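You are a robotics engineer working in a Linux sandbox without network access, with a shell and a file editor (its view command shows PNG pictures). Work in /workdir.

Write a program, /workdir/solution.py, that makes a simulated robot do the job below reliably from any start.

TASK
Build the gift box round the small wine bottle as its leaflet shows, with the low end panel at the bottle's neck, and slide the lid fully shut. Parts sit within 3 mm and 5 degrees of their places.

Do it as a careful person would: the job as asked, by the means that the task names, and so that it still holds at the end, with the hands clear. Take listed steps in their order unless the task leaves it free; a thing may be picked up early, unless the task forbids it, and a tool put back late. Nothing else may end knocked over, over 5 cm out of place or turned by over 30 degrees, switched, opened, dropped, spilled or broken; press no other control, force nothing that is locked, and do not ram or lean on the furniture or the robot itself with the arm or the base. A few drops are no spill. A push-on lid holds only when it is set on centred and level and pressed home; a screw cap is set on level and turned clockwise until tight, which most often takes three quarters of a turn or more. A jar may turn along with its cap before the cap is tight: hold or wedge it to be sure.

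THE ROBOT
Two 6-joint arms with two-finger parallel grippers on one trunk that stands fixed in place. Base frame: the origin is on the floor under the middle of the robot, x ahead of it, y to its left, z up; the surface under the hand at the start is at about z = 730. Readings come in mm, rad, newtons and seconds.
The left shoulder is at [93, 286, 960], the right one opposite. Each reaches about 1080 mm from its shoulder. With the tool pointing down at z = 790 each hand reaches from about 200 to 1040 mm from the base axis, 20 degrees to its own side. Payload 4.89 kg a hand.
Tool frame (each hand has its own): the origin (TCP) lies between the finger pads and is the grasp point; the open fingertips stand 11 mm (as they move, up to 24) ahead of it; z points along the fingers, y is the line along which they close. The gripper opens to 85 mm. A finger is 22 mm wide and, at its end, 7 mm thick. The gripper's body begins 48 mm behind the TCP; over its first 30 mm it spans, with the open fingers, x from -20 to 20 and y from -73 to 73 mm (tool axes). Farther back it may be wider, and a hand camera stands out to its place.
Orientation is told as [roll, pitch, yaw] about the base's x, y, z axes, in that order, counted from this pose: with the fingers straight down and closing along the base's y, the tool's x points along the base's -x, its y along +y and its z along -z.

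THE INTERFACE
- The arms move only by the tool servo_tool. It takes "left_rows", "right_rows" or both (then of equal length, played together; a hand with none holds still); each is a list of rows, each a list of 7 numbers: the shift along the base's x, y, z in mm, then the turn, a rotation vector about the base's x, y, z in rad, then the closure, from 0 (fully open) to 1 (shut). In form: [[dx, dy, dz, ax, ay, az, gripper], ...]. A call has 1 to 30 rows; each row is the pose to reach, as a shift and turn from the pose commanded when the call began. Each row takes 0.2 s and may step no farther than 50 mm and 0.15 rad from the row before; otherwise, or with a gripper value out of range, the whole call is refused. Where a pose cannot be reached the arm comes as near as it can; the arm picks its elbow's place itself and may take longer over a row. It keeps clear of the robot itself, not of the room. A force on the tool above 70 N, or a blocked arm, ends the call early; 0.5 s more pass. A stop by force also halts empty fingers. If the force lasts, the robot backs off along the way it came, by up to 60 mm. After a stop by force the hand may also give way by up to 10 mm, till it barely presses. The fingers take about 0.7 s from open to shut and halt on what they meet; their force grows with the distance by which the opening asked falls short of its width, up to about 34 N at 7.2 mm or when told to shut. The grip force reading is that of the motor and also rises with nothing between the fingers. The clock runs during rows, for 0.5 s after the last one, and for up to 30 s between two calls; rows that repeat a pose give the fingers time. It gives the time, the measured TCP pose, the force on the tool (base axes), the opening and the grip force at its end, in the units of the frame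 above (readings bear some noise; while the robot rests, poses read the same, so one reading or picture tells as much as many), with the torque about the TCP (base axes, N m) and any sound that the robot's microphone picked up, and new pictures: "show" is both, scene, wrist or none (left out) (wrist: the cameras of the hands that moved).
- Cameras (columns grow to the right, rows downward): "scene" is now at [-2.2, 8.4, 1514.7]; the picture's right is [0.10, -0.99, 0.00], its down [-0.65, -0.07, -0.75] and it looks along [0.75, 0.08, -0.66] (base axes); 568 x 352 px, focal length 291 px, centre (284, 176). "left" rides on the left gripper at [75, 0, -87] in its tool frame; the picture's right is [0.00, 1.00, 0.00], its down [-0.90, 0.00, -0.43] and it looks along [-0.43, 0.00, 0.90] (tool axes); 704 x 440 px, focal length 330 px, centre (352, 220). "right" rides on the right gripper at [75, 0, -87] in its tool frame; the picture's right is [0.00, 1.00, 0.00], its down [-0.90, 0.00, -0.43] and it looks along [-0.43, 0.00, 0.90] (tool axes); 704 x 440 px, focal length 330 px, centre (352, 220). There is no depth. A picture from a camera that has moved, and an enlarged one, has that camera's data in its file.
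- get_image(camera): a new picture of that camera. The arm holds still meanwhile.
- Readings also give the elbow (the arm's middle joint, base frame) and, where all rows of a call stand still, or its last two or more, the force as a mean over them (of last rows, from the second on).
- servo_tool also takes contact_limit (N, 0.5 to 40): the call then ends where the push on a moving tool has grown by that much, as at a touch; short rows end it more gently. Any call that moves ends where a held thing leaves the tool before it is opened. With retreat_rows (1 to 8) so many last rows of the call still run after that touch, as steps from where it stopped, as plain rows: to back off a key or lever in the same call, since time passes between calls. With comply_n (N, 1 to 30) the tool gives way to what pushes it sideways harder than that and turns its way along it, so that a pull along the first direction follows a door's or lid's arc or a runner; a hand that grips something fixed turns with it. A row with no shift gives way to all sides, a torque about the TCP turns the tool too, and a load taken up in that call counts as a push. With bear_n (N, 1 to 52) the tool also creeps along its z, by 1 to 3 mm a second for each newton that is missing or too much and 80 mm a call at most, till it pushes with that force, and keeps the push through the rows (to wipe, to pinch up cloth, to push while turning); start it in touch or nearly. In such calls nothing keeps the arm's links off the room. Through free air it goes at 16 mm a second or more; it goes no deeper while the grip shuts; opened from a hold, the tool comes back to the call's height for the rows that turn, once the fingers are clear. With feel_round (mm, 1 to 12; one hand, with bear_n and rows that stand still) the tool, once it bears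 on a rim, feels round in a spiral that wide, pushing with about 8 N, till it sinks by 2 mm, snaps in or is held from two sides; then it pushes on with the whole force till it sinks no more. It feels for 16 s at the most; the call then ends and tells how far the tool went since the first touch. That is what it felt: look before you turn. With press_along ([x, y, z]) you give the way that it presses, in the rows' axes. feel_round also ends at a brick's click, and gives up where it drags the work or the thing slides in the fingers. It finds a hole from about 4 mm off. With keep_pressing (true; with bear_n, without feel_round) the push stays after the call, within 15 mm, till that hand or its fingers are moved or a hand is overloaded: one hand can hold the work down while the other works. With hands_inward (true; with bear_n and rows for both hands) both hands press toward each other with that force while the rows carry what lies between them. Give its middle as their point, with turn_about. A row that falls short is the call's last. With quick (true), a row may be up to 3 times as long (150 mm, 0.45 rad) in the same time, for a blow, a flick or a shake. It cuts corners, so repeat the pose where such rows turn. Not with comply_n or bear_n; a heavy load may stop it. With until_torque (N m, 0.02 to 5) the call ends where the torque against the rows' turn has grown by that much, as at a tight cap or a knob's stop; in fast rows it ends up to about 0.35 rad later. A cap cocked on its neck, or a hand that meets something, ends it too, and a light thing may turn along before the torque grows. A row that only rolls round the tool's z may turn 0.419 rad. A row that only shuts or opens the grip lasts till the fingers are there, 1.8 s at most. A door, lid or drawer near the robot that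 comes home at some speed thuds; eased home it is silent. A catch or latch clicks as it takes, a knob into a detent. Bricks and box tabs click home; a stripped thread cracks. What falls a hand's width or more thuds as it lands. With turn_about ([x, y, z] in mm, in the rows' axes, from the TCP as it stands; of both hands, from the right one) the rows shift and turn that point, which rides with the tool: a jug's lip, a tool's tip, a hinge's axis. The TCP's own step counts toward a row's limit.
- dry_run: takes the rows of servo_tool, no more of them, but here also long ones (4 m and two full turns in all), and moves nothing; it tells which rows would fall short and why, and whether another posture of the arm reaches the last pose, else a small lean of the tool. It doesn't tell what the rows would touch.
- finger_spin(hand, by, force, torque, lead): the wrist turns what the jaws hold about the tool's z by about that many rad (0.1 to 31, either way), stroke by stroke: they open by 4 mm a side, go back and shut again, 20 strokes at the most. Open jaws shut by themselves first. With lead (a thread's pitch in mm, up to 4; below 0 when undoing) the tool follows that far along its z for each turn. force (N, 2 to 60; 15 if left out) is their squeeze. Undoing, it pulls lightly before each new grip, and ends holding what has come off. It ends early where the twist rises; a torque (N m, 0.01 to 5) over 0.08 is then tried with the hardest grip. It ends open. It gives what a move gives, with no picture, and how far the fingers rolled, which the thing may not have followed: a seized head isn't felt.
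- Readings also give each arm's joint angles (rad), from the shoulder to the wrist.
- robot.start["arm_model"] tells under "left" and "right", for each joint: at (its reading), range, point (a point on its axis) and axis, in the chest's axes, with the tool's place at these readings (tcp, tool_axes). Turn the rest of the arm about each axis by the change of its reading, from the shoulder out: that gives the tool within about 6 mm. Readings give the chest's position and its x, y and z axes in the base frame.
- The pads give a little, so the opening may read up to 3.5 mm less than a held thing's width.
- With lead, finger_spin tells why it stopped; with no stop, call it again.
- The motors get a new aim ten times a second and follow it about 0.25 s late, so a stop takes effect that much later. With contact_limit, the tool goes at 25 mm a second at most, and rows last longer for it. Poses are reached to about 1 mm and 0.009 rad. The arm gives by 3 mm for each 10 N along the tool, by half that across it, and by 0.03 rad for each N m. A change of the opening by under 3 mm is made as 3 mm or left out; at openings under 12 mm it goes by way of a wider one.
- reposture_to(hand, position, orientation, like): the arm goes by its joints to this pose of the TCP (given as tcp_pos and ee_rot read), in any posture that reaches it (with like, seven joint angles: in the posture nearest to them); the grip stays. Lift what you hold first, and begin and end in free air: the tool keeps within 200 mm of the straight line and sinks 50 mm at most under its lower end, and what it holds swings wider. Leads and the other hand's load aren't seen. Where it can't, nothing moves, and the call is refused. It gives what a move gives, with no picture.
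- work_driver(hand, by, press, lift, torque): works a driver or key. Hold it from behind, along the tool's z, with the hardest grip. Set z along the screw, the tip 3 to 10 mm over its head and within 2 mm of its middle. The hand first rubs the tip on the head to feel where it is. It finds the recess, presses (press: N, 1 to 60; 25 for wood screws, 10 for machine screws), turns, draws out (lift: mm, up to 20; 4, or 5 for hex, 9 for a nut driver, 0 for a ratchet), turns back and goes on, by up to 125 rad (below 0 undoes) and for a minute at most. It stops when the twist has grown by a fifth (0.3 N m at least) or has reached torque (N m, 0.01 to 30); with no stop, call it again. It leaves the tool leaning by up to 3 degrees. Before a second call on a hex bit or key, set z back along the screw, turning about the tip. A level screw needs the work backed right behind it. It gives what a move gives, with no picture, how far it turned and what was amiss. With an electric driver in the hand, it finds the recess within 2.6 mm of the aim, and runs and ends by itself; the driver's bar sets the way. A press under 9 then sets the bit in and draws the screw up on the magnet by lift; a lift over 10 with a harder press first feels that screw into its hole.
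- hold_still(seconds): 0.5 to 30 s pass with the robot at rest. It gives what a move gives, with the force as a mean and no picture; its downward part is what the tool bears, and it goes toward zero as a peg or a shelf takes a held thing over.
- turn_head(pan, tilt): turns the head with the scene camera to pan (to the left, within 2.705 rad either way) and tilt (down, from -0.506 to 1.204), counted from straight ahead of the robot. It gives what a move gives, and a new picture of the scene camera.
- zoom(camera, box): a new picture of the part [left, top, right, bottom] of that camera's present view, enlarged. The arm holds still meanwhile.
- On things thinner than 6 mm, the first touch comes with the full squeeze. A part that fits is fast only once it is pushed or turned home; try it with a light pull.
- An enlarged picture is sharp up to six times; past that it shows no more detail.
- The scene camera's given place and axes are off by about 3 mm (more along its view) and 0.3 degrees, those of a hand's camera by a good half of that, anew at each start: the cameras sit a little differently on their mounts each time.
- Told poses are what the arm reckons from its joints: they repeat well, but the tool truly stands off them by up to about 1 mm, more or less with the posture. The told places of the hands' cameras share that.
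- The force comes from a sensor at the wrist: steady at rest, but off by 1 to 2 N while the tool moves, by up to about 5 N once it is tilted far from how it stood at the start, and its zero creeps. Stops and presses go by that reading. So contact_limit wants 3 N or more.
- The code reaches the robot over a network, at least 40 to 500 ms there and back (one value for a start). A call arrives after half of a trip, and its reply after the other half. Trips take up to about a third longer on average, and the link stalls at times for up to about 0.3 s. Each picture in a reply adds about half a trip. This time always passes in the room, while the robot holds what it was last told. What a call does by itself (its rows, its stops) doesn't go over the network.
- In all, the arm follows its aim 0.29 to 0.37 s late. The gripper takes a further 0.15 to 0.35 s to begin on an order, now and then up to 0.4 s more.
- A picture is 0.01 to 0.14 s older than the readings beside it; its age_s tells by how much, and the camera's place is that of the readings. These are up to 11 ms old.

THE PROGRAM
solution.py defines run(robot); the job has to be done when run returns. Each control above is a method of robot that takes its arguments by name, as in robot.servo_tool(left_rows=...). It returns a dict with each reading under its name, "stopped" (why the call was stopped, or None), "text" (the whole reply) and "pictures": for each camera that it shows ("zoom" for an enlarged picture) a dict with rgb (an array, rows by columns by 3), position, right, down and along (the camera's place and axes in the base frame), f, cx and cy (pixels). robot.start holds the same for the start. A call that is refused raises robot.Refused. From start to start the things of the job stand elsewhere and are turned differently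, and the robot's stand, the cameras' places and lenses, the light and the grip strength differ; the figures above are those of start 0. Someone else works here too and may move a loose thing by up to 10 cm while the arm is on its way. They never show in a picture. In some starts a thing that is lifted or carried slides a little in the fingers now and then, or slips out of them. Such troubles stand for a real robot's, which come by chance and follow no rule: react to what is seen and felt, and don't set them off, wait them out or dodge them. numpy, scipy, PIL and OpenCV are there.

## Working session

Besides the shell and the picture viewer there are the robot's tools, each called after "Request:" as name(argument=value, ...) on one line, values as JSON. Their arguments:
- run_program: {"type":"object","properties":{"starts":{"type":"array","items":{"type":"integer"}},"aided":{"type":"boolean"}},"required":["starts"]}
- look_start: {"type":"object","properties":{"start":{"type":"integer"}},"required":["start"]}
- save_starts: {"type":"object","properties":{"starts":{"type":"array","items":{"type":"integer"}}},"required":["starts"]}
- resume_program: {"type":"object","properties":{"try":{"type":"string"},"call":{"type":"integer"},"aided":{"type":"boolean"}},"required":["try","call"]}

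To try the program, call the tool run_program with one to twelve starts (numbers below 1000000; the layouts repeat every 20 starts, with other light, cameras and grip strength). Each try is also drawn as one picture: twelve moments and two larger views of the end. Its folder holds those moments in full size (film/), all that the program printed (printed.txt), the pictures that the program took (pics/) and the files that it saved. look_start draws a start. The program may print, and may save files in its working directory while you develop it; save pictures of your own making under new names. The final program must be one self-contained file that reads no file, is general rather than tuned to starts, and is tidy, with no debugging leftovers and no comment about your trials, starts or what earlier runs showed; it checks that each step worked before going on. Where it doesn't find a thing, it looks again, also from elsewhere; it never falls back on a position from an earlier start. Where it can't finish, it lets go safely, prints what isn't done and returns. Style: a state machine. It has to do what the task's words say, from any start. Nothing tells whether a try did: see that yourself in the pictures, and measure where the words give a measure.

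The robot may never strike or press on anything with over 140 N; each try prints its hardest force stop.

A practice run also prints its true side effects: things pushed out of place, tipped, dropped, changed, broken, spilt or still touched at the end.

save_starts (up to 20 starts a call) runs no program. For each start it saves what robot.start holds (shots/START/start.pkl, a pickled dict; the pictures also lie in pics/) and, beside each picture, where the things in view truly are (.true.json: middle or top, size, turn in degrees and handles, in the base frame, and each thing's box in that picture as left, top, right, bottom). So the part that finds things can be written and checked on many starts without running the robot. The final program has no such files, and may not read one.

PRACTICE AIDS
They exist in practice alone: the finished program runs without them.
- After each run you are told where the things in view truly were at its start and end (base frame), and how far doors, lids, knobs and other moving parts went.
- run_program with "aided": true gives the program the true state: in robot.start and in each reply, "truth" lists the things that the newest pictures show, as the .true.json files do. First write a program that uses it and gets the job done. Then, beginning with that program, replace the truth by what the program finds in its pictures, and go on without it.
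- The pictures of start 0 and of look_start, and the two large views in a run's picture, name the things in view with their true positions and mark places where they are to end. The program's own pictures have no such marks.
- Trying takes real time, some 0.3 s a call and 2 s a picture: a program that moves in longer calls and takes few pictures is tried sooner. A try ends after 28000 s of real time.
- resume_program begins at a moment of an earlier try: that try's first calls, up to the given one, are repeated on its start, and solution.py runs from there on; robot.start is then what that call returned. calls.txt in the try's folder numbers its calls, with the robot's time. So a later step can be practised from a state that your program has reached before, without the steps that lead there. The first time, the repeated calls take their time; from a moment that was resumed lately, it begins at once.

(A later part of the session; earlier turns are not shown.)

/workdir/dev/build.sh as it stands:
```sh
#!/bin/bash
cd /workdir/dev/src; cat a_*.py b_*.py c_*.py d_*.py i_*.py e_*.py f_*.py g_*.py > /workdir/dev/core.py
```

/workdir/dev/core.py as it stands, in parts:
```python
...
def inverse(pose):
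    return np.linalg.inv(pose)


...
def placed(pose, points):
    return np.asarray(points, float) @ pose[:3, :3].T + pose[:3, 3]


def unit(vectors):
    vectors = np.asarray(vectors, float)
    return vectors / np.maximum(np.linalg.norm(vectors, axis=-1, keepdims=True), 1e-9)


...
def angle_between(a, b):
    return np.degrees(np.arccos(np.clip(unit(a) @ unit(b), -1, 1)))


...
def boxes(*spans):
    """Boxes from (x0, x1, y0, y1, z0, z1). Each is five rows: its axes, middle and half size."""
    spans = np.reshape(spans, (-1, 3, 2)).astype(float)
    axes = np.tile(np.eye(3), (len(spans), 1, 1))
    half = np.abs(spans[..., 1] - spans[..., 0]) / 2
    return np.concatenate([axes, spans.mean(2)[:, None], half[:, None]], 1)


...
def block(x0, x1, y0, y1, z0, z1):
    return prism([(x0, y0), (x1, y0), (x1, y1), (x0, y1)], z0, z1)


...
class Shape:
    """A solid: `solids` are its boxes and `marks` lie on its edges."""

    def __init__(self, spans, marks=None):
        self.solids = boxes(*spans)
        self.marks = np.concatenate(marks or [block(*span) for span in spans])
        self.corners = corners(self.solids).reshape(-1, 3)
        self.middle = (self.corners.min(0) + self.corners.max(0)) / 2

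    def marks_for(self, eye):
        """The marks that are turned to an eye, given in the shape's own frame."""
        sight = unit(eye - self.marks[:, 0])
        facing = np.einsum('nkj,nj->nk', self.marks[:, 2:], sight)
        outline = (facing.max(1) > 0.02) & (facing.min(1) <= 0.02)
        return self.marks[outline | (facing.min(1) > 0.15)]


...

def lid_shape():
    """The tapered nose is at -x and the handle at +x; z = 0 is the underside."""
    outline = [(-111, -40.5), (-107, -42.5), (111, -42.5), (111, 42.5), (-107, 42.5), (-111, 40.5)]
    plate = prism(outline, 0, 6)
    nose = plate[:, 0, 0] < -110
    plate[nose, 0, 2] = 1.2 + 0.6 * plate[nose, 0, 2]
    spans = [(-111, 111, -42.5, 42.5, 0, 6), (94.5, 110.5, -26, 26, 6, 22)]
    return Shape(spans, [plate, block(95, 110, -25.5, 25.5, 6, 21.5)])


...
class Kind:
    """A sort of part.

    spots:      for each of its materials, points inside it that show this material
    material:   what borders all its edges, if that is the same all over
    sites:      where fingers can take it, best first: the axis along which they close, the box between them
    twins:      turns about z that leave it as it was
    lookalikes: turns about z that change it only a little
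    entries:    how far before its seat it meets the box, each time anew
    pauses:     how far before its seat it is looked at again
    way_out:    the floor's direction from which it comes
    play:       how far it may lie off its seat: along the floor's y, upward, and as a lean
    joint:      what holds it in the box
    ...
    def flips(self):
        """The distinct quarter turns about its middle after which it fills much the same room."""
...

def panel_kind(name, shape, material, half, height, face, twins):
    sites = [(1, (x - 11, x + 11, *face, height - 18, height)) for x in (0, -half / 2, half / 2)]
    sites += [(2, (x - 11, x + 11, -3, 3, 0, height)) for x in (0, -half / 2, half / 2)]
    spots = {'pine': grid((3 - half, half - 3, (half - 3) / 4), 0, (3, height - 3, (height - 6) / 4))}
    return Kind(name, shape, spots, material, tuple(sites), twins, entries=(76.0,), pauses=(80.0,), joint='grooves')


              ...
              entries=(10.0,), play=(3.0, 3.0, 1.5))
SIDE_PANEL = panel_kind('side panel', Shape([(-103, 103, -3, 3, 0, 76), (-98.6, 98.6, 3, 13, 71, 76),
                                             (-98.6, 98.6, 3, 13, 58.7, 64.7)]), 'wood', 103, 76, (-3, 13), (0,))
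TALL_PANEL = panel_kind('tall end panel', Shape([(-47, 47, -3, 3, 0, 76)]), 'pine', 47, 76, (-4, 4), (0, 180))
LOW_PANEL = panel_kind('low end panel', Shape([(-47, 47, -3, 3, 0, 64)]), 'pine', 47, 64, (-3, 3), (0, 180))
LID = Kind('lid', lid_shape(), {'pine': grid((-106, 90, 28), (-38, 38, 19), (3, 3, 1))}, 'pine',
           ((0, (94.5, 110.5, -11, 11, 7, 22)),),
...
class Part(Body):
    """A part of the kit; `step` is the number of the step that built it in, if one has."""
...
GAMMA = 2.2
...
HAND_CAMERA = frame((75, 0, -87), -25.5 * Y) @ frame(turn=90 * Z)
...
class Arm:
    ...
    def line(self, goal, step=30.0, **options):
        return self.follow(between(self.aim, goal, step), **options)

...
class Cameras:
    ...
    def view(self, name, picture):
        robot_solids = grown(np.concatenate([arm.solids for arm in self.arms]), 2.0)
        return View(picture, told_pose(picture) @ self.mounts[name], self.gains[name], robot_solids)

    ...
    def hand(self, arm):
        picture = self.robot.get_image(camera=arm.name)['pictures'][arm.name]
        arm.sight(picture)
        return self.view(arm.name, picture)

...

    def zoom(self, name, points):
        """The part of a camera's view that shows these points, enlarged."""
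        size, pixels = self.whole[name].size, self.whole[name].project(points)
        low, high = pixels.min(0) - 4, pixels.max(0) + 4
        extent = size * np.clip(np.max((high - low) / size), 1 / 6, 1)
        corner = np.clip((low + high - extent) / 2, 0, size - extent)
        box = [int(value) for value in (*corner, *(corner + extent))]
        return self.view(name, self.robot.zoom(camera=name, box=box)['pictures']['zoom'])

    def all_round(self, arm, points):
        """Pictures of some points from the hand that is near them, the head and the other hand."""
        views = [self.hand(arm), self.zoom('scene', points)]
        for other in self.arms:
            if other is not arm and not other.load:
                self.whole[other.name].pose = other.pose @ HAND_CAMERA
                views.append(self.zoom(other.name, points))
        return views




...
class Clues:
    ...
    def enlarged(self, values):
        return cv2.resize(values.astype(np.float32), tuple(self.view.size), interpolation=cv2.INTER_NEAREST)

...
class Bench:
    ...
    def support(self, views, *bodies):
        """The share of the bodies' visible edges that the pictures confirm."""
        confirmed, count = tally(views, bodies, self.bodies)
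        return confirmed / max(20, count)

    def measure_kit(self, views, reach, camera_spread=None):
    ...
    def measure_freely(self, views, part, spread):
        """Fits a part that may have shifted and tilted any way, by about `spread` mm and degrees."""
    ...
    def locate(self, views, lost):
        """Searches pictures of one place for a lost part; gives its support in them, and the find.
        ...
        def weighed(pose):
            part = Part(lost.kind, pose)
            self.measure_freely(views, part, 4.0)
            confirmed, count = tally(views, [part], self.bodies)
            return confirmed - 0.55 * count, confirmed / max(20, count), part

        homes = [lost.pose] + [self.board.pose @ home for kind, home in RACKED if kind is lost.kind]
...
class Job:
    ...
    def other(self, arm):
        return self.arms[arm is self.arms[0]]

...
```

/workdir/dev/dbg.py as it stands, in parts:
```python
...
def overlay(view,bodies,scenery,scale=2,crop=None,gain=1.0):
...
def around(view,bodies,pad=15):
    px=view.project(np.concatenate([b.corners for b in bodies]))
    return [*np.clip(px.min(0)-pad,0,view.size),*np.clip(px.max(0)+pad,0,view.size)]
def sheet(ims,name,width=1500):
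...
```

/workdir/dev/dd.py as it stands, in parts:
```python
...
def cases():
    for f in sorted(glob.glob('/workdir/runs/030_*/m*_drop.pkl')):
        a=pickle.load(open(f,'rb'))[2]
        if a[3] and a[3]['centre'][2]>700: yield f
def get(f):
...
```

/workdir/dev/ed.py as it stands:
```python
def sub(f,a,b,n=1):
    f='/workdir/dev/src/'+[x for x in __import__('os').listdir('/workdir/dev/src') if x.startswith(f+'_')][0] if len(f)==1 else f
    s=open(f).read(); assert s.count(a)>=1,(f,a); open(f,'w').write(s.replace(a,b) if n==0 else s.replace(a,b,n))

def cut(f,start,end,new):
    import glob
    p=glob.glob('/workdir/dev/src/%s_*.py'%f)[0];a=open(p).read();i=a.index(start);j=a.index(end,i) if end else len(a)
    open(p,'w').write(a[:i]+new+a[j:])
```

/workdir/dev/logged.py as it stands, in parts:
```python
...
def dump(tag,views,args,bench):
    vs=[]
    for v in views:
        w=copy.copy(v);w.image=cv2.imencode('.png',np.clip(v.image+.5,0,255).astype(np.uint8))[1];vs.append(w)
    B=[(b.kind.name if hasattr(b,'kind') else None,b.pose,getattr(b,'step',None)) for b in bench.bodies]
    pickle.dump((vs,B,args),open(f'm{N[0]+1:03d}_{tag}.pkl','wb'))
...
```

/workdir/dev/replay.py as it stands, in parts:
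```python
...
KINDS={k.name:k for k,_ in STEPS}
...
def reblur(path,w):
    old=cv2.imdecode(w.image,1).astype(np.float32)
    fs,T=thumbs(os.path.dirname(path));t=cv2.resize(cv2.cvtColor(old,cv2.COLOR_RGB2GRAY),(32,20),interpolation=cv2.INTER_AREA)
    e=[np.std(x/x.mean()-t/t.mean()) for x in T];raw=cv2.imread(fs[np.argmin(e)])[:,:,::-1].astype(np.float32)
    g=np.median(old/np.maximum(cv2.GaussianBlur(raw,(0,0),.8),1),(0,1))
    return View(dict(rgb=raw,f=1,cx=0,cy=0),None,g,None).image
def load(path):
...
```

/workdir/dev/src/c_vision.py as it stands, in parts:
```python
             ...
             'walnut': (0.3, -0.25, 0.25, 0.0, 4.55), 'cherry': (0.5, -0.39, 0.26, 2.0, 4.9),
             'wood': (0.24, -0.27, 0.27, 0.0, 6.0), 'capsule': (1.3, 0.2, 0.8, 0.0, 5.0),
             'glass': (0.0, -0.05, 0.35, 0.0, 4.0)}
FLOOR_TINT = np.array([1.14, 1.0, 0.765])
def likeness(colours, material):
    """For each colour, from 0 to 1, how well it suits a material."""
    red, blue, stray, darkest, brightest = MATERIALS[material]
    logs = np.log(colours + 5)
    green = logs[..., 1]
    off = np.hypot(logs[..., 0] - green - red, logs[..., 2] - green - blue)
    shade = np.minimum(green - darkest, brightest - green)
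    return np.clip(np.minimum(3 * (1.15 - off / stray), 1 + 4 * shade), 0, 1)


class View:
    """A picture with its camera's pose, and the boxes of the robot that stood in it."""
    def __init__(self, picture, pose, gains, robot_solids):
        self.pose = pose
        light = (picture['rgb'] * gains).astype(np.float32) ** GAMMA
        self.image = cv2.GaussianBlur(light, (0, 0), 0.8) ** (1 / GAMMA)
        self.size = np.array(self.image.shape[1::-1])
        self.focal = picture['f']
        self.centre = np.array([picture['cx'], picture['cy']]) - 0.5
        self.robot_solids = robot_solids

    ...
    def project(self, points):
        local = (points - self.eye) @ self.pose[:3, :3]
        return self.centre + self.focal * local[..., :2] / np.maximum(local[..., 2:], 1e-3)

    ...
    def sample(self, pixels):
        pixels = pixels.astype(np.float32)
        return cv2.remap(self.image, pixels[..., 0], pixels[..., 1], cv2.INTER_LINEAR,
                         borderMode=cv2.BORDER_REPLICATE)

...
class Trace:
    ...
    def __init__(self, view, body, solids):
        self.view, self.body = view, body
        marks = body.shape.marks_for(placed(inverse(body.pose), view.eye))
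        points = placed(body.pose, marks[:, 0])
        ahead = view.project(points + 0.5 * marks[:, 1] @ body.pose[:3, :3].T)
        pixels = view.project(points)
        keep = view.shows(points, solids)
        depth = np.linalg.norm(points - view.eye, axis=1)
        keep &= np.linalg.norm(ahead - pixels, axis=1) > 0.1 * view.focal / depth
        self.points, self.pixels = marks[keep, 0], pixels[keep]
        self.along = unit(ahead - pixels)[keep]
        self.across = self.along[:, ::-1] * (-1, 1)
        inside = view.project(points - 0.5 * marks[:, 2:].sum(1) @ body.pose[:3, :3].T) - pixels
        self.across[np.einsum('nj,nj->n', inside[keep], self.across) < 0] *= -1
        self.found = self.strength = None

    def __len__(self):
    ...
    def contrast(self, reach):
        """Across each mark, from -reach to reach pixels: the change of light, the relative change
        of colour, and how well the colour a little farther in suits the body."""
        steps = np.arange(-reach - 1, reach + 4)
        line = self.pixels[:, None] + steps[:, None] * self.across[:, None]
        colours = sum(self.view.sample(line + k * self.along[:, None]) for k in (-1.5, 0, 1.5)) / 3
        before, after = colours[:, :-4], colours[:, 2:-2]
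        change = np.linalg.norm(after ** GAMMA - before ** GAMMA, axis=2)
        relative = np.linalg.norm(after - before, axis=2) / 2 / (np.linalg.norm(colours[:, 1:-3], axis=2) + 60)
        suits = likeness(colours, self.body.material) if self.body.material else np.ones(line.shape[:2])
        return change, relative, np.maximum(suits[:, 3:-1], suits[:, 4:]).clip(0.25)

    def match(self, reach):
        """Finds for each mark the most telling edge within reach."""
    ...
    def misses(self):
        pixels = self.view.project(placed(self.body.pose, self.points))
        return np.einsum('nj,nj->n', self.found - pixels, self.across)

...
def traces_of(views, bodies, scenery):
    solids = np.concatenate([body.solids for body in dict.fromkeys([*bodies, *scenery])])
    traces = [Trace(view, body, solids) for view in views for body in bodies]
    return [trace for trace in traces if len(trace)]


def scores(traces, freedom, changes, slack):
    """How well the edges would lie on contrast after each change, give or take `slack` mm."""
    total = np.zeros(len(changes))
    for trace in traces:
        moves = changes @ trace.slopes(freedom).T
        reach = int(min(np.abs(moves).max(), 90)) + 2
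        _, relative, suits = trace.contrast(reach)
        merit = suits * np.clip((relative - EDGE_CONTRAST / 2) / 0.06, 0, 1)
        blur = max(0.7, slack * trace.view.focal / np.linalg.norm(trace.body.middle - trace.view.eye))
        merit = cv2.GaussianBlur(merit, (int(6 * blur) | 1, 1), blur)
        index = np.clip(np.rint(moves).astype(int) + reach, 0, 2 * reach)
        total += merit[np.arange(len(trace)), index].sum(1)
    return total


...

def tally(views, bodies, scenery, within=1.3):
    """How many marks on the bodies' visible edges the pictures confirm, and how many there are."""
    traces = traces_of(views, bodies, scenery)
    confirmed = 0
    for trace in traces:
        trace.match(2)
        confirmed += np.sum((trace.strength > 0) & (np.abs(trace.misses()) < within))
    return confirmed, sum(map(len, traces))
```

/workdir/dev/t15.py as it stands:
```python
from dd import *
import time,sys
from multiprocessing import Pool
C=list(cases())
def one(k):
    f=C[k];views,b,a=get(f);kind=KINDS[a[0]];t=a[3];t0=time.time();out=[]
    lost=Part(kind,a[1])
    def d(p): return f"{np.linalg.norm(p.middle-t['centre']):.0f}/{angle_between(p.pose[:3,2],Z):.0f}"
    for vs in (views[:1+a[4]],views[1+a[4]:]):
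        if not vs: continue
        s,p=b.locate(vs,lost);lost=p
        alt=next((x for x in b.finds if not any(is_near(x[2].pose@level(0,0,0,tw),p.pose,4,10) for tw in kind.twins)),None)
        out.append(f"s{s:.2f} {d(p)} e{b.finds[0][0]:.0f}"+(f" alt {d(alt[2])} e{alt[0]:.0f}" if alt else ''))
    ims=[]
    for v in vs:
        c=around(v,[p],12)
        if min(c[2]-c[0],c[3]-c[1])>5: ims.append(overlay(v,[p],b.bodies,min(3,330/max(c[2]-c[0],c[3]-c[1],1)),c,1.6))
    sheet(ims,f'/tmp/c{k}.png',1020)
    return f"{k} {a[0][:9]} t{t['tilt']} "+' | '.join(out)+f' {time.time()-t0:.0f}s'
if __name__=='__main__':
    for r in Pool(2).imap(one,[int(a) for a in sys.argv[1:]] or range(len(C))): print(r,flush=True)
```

View /tmp/a.png

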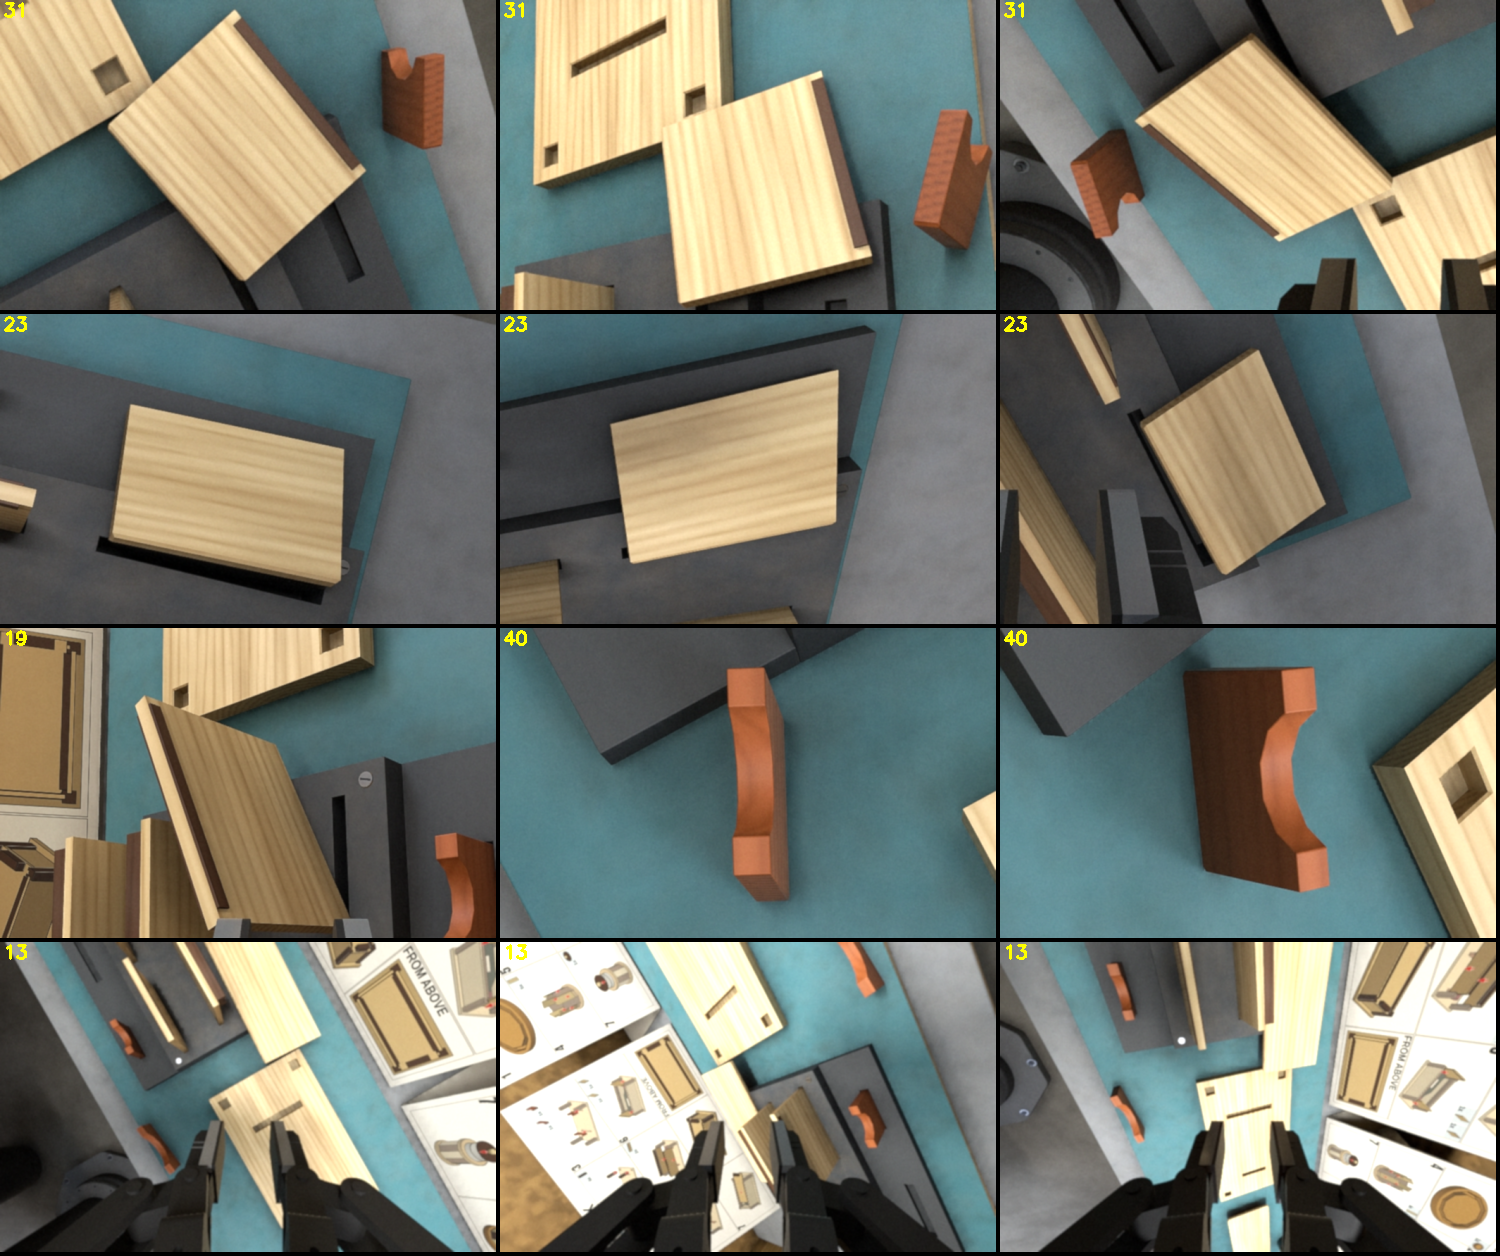

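```bash
cd /workdir/dev; python3 - <<'E'
from dd import *
C=list(cases());ims=[]
for k in (31,23):
    views,b,a=get(C[k]);kind=KINDS[a[0]]
    s,p=b.locate(views[4:],Part(kind,a[1]))
    for v in views[4:6]:
        side=np.sign(placed(inverse(p.pose),v.eye)[1])
        xs=np.arange(-52,52,1/7);zs=np.arange(-5,81,1/7)
        P=np.stack([*np.meshgrid(xs,zs)],-1);P3=np.stack([P[...,0],np.full(P.shape[:2],3*side),P[...,1]],-1)
        im=np.clip(v.sample(v.project(placed(p.pose,P3)))*1.2,0,255).astype(np.uint8)[:,:,::-1].copy()
        for x in range(-50,51,5):
            for z in range(-5,81,5): cv2.circle(im,(int((x+52)*7),int((z+5)*7)),1,(0,0,255),-1)
        ims.append(im)
sheet(ims,'/tmp/a.png',1500)
E
```

```text
(no output)
```

View /tmp/a.png

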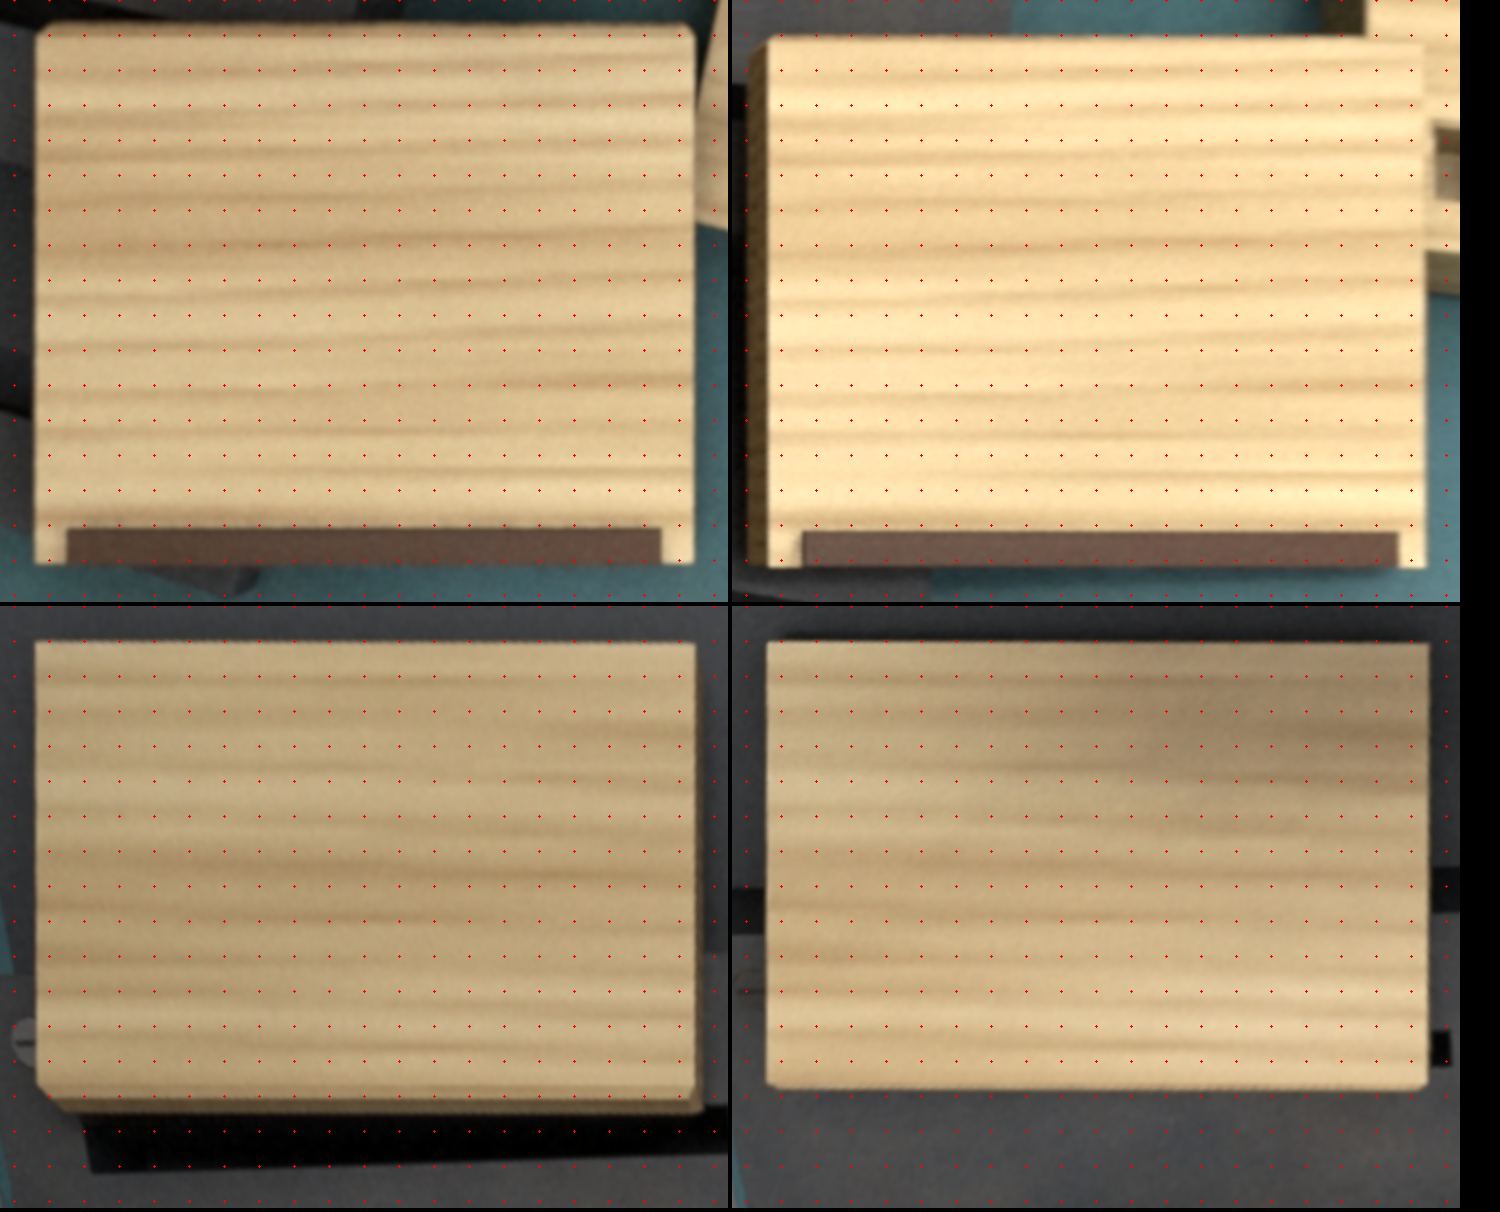

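```bash
cd /workdir/dev; python3 - <<'E'
from ed import *
sub('b','def lid_shape():','''def end_panel_shape(height, *strips):
    """A plate whose lowest 2 mm are tapered, which alone tells which way up a plain one lies."""
    taper = [[(s * (45.8 + 0.6 * z), t * (1.8 + 0.6 * z), z), unit((0.6 * s, 0.6 * t, 1)), s * X, t * Y]
             for s in (-1, 1) for t in (-1, 1) for z in np.linspace(0.4, 1.0, 4)]
    marks = [block(*span) for span in ((-47, 47, -3, 3, 0, height), *strips)]
    return Shape([(-47, 47, -3, 3, 2, height), (-45.8, 45.8, -1.8, 1.8, 0, 2), *strips], marks + [taper])


def lid_shape():''')
sub('b',"""TALL_PANEL = panel_kind('tall end panel', Shape([(-47, 47, -3, 3, 0, 76)]), 'pine', 47, 76, (-4, 4), (0, 180))
LOW_PANEL = panel_kind('low end panel', Shape([(-47, 47, -3, 3, 0, 64)]), 'pine', 47, 64, (-3, 3), (0, 180))""",
"""TALL_PANEL = panel_kind('tall end panel', end_panel_shape(76, (-42.5, 42.5, -4, 4, 70.7, 76)),
                        'wood', 47, 76, (-4, 4), (0, 180))
LOW_PANEL = panel_kind('low end panel', end_panel_shape(64), 'pine', 47, 64, (-3, 3), (0, 180))""")
sub('c','''    off = np.hypot(logs[..., 0] - green - red, logs[..., 2] - green - blue)
''','''    glare = np.clip((colours[..., 1] - 210) / 45, 0, 1)
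    off = np.hypot(logs[..., 0] - green - red * (1 - glare), logs[..., 2] - green - blue * (1 - 0.1 * glare))
''')
sub('c','''from 0 to 1, how well it suits a material."""''','''from 0 to 1, how well it suits a material; in a glare, red can rise no more."""''')
sub('c','''        light = (picture['rgb'] * gains).astype(np.float32) ** GAMMA
''','''        light = (picture['rgb'] * gains ** (1 - (picture['rgb'] / 255) ** 6)).astype(np.float32) ** GAMMA
''')
sub('e','confirmed - 0.55 * count','confirmed - 0.5 * count')
sub('d','''    def zoom(self, name, points):
        """The part of a camera's view that shows these points, enlarged."""
        size, pixels = self.whole[name].size, self.whole[name].project(points)
''','''    def zoom(self, name, points):
        """The part of a camera's view that shows these points, enlarged."""
        if name != 'scene':
            self.whole[name].pose = self.arms[name == 'right'].pose @ HAND_CAMERA
        size, pixels = self.whole[name].size, self.whole[name].project(points)
''')
cut('d','''        views = [self.hand(arm), self.zoom('scene', points)]''',None,'''        others = [other.name for other in self.arms if other is not arm and not other.load]
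        return [self.hand(arm)] + [self.zoom(name, points) for name in ('scene', *others)]


''')
sub('x' if 0 else 'replay.py',"View(dict(rgb=raw,f=1,cx=0,cy=0),None,g,None)","View(dict(rgb=raw,f=1,cx=0,cy=0),None,np.array(g),None)")
sub('t15.py',"    sheet(ims,","    if ims: sheet(ims,")
E
bash build.sh; rm /tmp/cache_*; OMP_NUM_THREADS=1 python3 t15.py 2 6 13 16 19 23 27 31 34 37 40 41 3 20
```

```text
2 low end p t9 s0.85 2/8 e100 alt 2/172 e93 | s0.86 2/9 e72 alt 2/171 e66 10s
6 side pane t101 s0.72 2/75 e108 alt 1/101 e92 | s0.81 1/101 e78 alt 1/79 e53 13s
13 side pane t90 s0.83 3/93 e92 alt 2/86 e90 | s0.85 2/94 e65 alt 2/86 e60 13s
16 side pane t102 s0.75 1/77 e138 alt 1/102 e104 | s0.75 1/77 e94 alt 2/101 e88 14s
19 tall end  t0 s0.78 2/0 e152 alt 2/179 e59 | s0.79 2/0 e110 alt 2/180 e36 10s
23 low end p t109 s0.75 1/72 e102 alt 1/108 e96 | s0.78 2/109 e77 alt 1/71 e72 9s
27 low end p t0 s0.87 1/0 e112 alt 1/180 e102 | s0.76 2/179 e39 alt 2/1 e32 9s
31 tall end  t107 s0.78 2/107 e162 alt 2/74 e128 | s0.74 2/107 e100 alt 2/73 e58 11s
34 side pane t96 s0.72 1/95 e76 alt 2/84 e42 | s0.66 1/95 e41 alt 2/83 e36 13s
37 tall end  t0 s0.77 2/0 e138 alt 2/180 e109 | s0.85 2/180 e77 alt 2/0 e70 11s
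40 neck crad t0 s0.87 1/1 e182 alt 1/179 e36 | s0.00 89/0 e0 alt 89/180 e0 11s
41 lid t0 s0.92 1/0 e216 alt 16/180 e124 | s0.91 2/0 e139 alt 15/180 e79 12s
3 lid t0 s0.91 1/0 e223 alt 16/180 e132 | s0.90 1/0 e146 alt 16/180 e92 13s
20 lid t0 s0.89 1/1 e214 alt 16/179 e120 | s0.89 2/0 e147 alt 15/180 e91 12s
```

```bash
cd /workdir/dev; cat > t16.py <<'E'
from dd import *
from multiprocessing import Pool
C=list(cases())
def one(k):
    views,b,a=get(C[k]);kind=KINDS[a[0]];t=a[3]
    vs=[views[0]]+views[1+a[4]:]
    s,p=b.locate(views if k not in(10,14) else vs[1:],Part(kind,a[1]))
    out=[]
    for f in kind.flips:
        q=Part(kind,p.pose@f);b.measure_freely(vs,q,4.0);rec=[]
        for tr in traces_of(vs,[q],b.bodies):
            tr.match(2);rec.append((tr.strength,np.abs(tr.misses()),tr.view.focal/np.linalg.norm(q.middle-tr.view.eye)))
        out.append((q.pose,rec))
    return k,a[0],t,out
if __name__=='__main__':
    sel=[k for k in range(len(C)) if k in (2,5,6,8,10,13,14,16,17,19,21,23,27,30,31,34,37,9,40,26)]
    pickle.dump(Pool(2).map(one,sel),open('/tmp/flips.pkl','wb'))
E
OMP_NUM_THREADS=1 python3 t16.py; cat > t17.py <<'E'
from dd import *
R=pickle.load(open('/tmp/flips.pkl','rb'))
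def ev(rec,m):
    e=0
    for s,miss,sc in rec:
        ok=miss<max(1.3,.45*sc)
        e+=[np.sum((s>0)*(miss<1.3)-.5),np.sum((s>0)*ok-.5),np.sum(s*ok-.3),np.sum(s*ok-.4),np.sum(s*np.exp(-(miss/max(1.2,.4*sc))**2)-.25)][m]
    return e
for k,n,t,out in R:
    row=[]
    for m in range(5):
        E=[ev(r,m) for p,r in out];o=np.argsort(E)[::-1]
        row.append(f"{angle_between(out[o[0]][0][:3,2],Z):3.0f}#{o[0]} {E[o[0]]:4.0f}+{E[o[0]]-E[o[1]]:<3.0f}")
    print(f'{k:2d} {n[:8]} t{t["tilt"]:<3}',*row,sep=' | ')
E
python3 t17.py
```

```text
 2 low end  t9   |   8#1   86+5   |   8#1   99+6   |   8#1  123+3   |   8#1   95+4   |   8#1  108+2  
 5 neck cra t114 | 113#1   62+110 | 113#1   98+122 | 113#1  145+109 | 113#1  107+112 | 113#1  133+94 
 6 side pan t101 |  75#3  107+18  |  75#3  107+18  |  75#3  200+50  |  75#3  151+34  |  75#3  171+41 
 8 corner p t90  |  90#3  120+5   |  90#3  136+15  |  90#3  140+13  |  90#3  102+13  |  90#3  131+5  
 9 neck cra t0   |   0#1    0+47  |   0#1   67+89  |   0#1  124+115 |   0#1   78+104 |   0#1  111+99 
10 corner p t109 | 109#3  155+48  | 109#3  156+46  | 109#3  140+29  | 109#3   99+42  | 109#3  130+24 
13 side pan t90  |  90#3   75+16  |  90#3   75+16  |  90#3  113+10  |  90#3   88+19  |  90#3  102+11 
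14 corner p t90  |  90#3  137+40  |  90#3  140+34  |  90#3  138+16  |  90#3  106+24  |  90#3  120+15 
16 side pan t102 |  77#3  126+26  |  77#3  126+26  |  77#3  219+48  |  77#3  164+31  |  77#3  187+36 
17 corner p t104 | 103#3   28+12  | 103#3   28+11  | 103#3   59+7   | 103#3   34+10  | 103#3   52+6  
19 tall end t0   |   0#1  110+74  |   0#1  114+70  |   0#1  213+101 |   0#1  159+88  |   0#1  194+82 
21 corner p t90  |  90#4  146+3   |  90#4  170+3   |  90#4  213+8   |  90#4  160+5   |  90#3  181+5  
23 low end  t109 | 109#1   61+11  | 109#1   61+8   | 109#1  136+7   | 109#1   98+9   | 109#1  122+10 
26 foot cra t0   |   1#1   80+116 |   1#1  114+128 |   1#1  193+160 |   1#1  141+144 |   1#1  142+119
27 low end  t0   |   1#0   74+1   | 179#1   76+0   | 179#1  115+3   | 179#1   84+3   | 179#1  100+0  
30 neck cra t90  |  90#1  104+122 |  90#1  170+163 |  90#1  202+153 |  90#1  155+151 |  90#1  177+130
31 tall end t107 | 107#1  109+25  | 107#1  121+28  | 107#1  212+25  | 107#1  154+30  | 107#1  184+27 
34 side pan t96  |  95#3   78+10  |  95#3   78+10  |  83#1  145+5   |  95#3  106+12  |  83#1  126+2  
37 tall end t0   |   0#1  108+6   |   0#1  110+6   |   0#1  193+45  |   0#1  142+23  |   0#1  176+37 
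40 neck cra t0   |   0#1   32+78  |   0#1   80+110 |   0#1  142+141 |   0#1   92+130 |   0#1  126+121
```

```bash
cd /workdir/dev; python3 - <<'E'
from dd import *
C=list(cases());R={r[0]:r for r in pickle.load(open('/tmp/flips.pkl','rb'))};ims=[]
for k in (6,16):
    views,b,a=get(C[k]);p=Part(SIDE_PANEL,R[k][3][3][0])
    for v in [views[0]]+views[4:]:
        c=around(v,[p],12)
        ims.append(overlay(v,[p],b.bodies,min(3,460/max(c[2]-c[0],c[3]-c[1],1)),c,1.3))
sheet(ims,'/tmp/a.png',1500)
E
```

```text
(no output)
```

View /tmp/a.png

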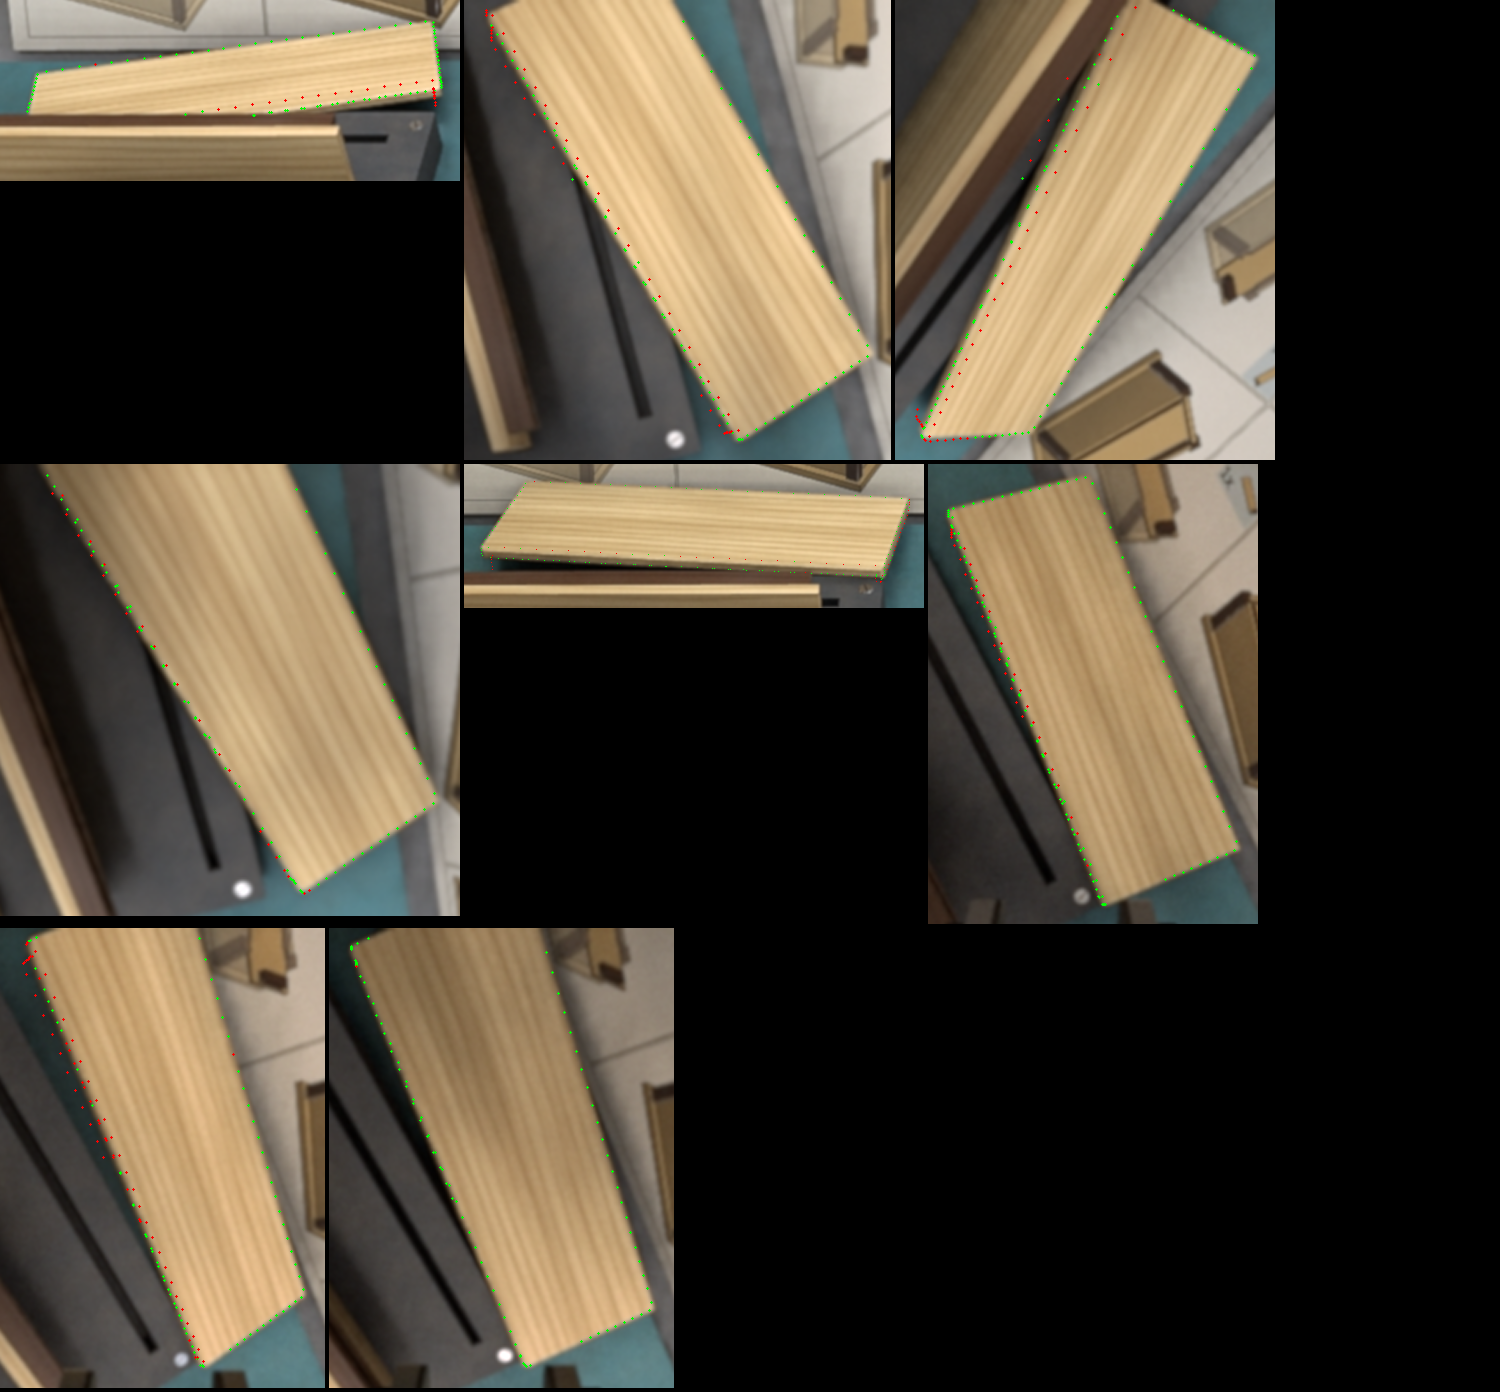

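```bash
cd /workdir/dev; python3 - <<'E'
from ed import *
sub('b','''    """A solid: `solids` are its boxes and `marks` lie on its edges."""

    def __init__(self, spans, marks=None):
        self.solids = boxes(*spans)
        self.marks = np.concatenate(marks or [block(*span) for span in spans])
''','''    """A solid: `solids` are its boxes, of which `trim` are walnut, and `marks` lie on its edges."""

    def __init__(self, spans, marks=None, trim=()):
        self.solids, self.trim = boxes(*spans, *trim), boxes(*trim)
        self.marks = np.concatenate((marks or [block(*span) for span in spans]) + [block(*span) for span in trim])
''')
sub('b','''    marks = [block(*span) for span in ((-47, 47, -3, 3, 0, height), *strips)]
    return Shape([(-47, 47, -3, 3, 2, height), (-45.8, 45.8, -1.8, 1.8, 0, 2), *strips], marks + [taper])''',
'''    spans = [(-47, 47, -3, 3, 2, height), (-45.8, 45.8, -1.8, 1.8, 0, 2)]
    return Shape(spans, [block(-47, 47, -3, 3, 0, height), taper], trim)''')
sub('b','height, *strips)','height, *trim)')
sub('b','''    spans = [(-111, 111, -42.5, 42.5, 0, 6), (94.5, 110.5, -26, 26, 6, 22)]
    return Shape(spans, [plate, block(95, 110, -25.5, 25.5, 6, 21.5)])''','''    return Shape([(-111, 111, -42.5, 42.5, 0, 6)], [plate], [(95, 110, -25.5, 25.5, 6, 21.5)])''')
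cut('b',"SIDE_PANEL = panel_kind(","LID = Kind","""RAILS = [(-98.6, 98.6, 3, 13, 71, 76), (-98.6, 98.6, 3, 13, 58.7, 64.7)]
SIDE_PANEL = panel_kind('side panel', Shape([(-103, 103, -3, 3, 0, 76)], trim=RAILS), 103, 76, (-3, 13), (0,))
TALL_PANEL = panel_kind('tall end panel', end_panel_shape(76, (-42.5, 42.5, -4, 4, 70.7, 76)),
                        47, 76, (-4, 4), (0, 180))
LOW_PANEL = panel_kind('low end panel', end_panel_shape(64), 47, 64, (-3, 3), (0, 180))
""")
sub('b','def panel_kind(name, shape, material, half','def panel_kind(name, shape, half')
sub('b','Kind(name, shape, spots, material, tuple',"Kind(name, shape, spots, 'pine', tuple")
sub('b',"material:   what borders all its edges, if that is the same all over","material:   what it is made of apart from its trim, if that is the same all over")
sub('c',"""             'wood': (0.24, -0.27, 0.27, 0.0, 6.0), 'capsule': (1.3, 0.2, 0.8, 0.0, 5.0),
             'glass': (0.0, -0.05, 0.35, 0.0, 4.0)}""","""             'capsule': (1.3, 0.2, 0.8, 0.0, 5.0), 'glass': (0.0, -0.05, 0.35, 0.0, 4.0)}""")
sub('c','''        self.found = self.strength = None
''','''        within = marks[keep, None, 0] - 0.1 * marks[keep, None, 2:].sum(2) - body.shape.trim[:, 3]
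        self.on_trim = (np.abs(within) < body.shape.trim[:, 4]).all(2).any(1)
        self.scale = view.focal / np.linalg.norm(body.middle - view.eye)
        self.found = self.strength = None
''')
sub('c','''np.ones(line.shape[:2])
''','''np.ones(line.shape[:2])
        suits[self.on_trim] = likeness(colours[self.on_trim], 'walnut')
''')
sub('c',"slack * trace.view.focal / np.linalg.norm(trace.body.middle - trace.view.eye))","slack * trace.scale)")
cut('c','def tally(',None,'''def confirmations(views, bodies, scenery):
    """For each mark on the bodies' visible edges, from 0 to 1, how clearly the pictures confirm it."""
    values = [np.zeros(0)]
    for trace in traces_of(views, bodies, scenery):
        trace.match(2)
        values.append(trace.strength * (np.abs(trace.misses()) < max(1.3, 0.45 * trace.scale)))
    return np.concatenate(values)


''')
sub('e','''        confirmed, count = tally(views, bodies, self.bodies)
        return confirmed / max(20, count)
''','''        values = confirmations(views, bodies, self.bodies)
        return np.count_nonzero(values) / max(20, len(values))
''')
sub('e','''            self.measure_freely(views, part, 4.0)
            confirmed, count = tally(views, [part], self.bodies)
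            return confirmed - 0.5 * count, confirmed / max(20, count), part
''','''            confirmed = self.measure_freely(views, part, 4.0)
            return np.sum(confirmations(views, [part], self.bodies) - 0.4), confirmed, part
''')
E
bash build.sh; OMP_NUM_THREADS=1 python3 t16.py; python3 t17.py | cut -c1-18,67-120
```

```text
 2 low end  t9   |  |   8#1   95+4   |   8#1  108+2  
 5 neck cra t114 |9 | 113#1  107+112 | 113#1  133+94 
 6 side pan t101 |  | 101#3  118+30  | 101#3  130+21 
 8 corner p t90  |  |  90#3  102+13  |  90#3  131+5  
 9 neck cra t0   |5 |   0#1   78+104 |   0#1  111+100
10 corner p t109 |  | 109#3   99+42  | 109#3  130+24 
13 side pan t90  |  |  93#3  104+15  |  86#1  115+1  
14 corner p t90  |  |  90#3  105+23  |  90#3  120+14 
16 side pan t102 |  | 101#3  138+14  |  77#1  159+5  
17 corner p t104 |  | 103#3   34+11  | 103#3   52+6  
19 tall end t0   |  |   0#1   75+8   |   0#1  120+14 
21 corner p t90  |  |  90#3  160+0   |  90#3  185+9  
23 low end  t109 |  | 109#0   98+8   | 109#0  122+10 
26 foot cra t0   |9 |   1#1  140+135 |   1#1  143+112
27 low end  t0   |  | 179#1   84+3   | 179#1  100+0  
30 neck cra t90  |3 |  90#1  156+151 |  90#1  177+130
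31 tall end t107 |4 | 107#1  139+118 | 107#1  175+95 
34 side pan t96  |  |  95#3  106+34  |  95#3  124+15 
37 tall end t0   |  | 180#1  119+74  | 180#1  139+50 
40 neck cra t0   |2 |   0#1   92+131 |   0#1  126+122
```

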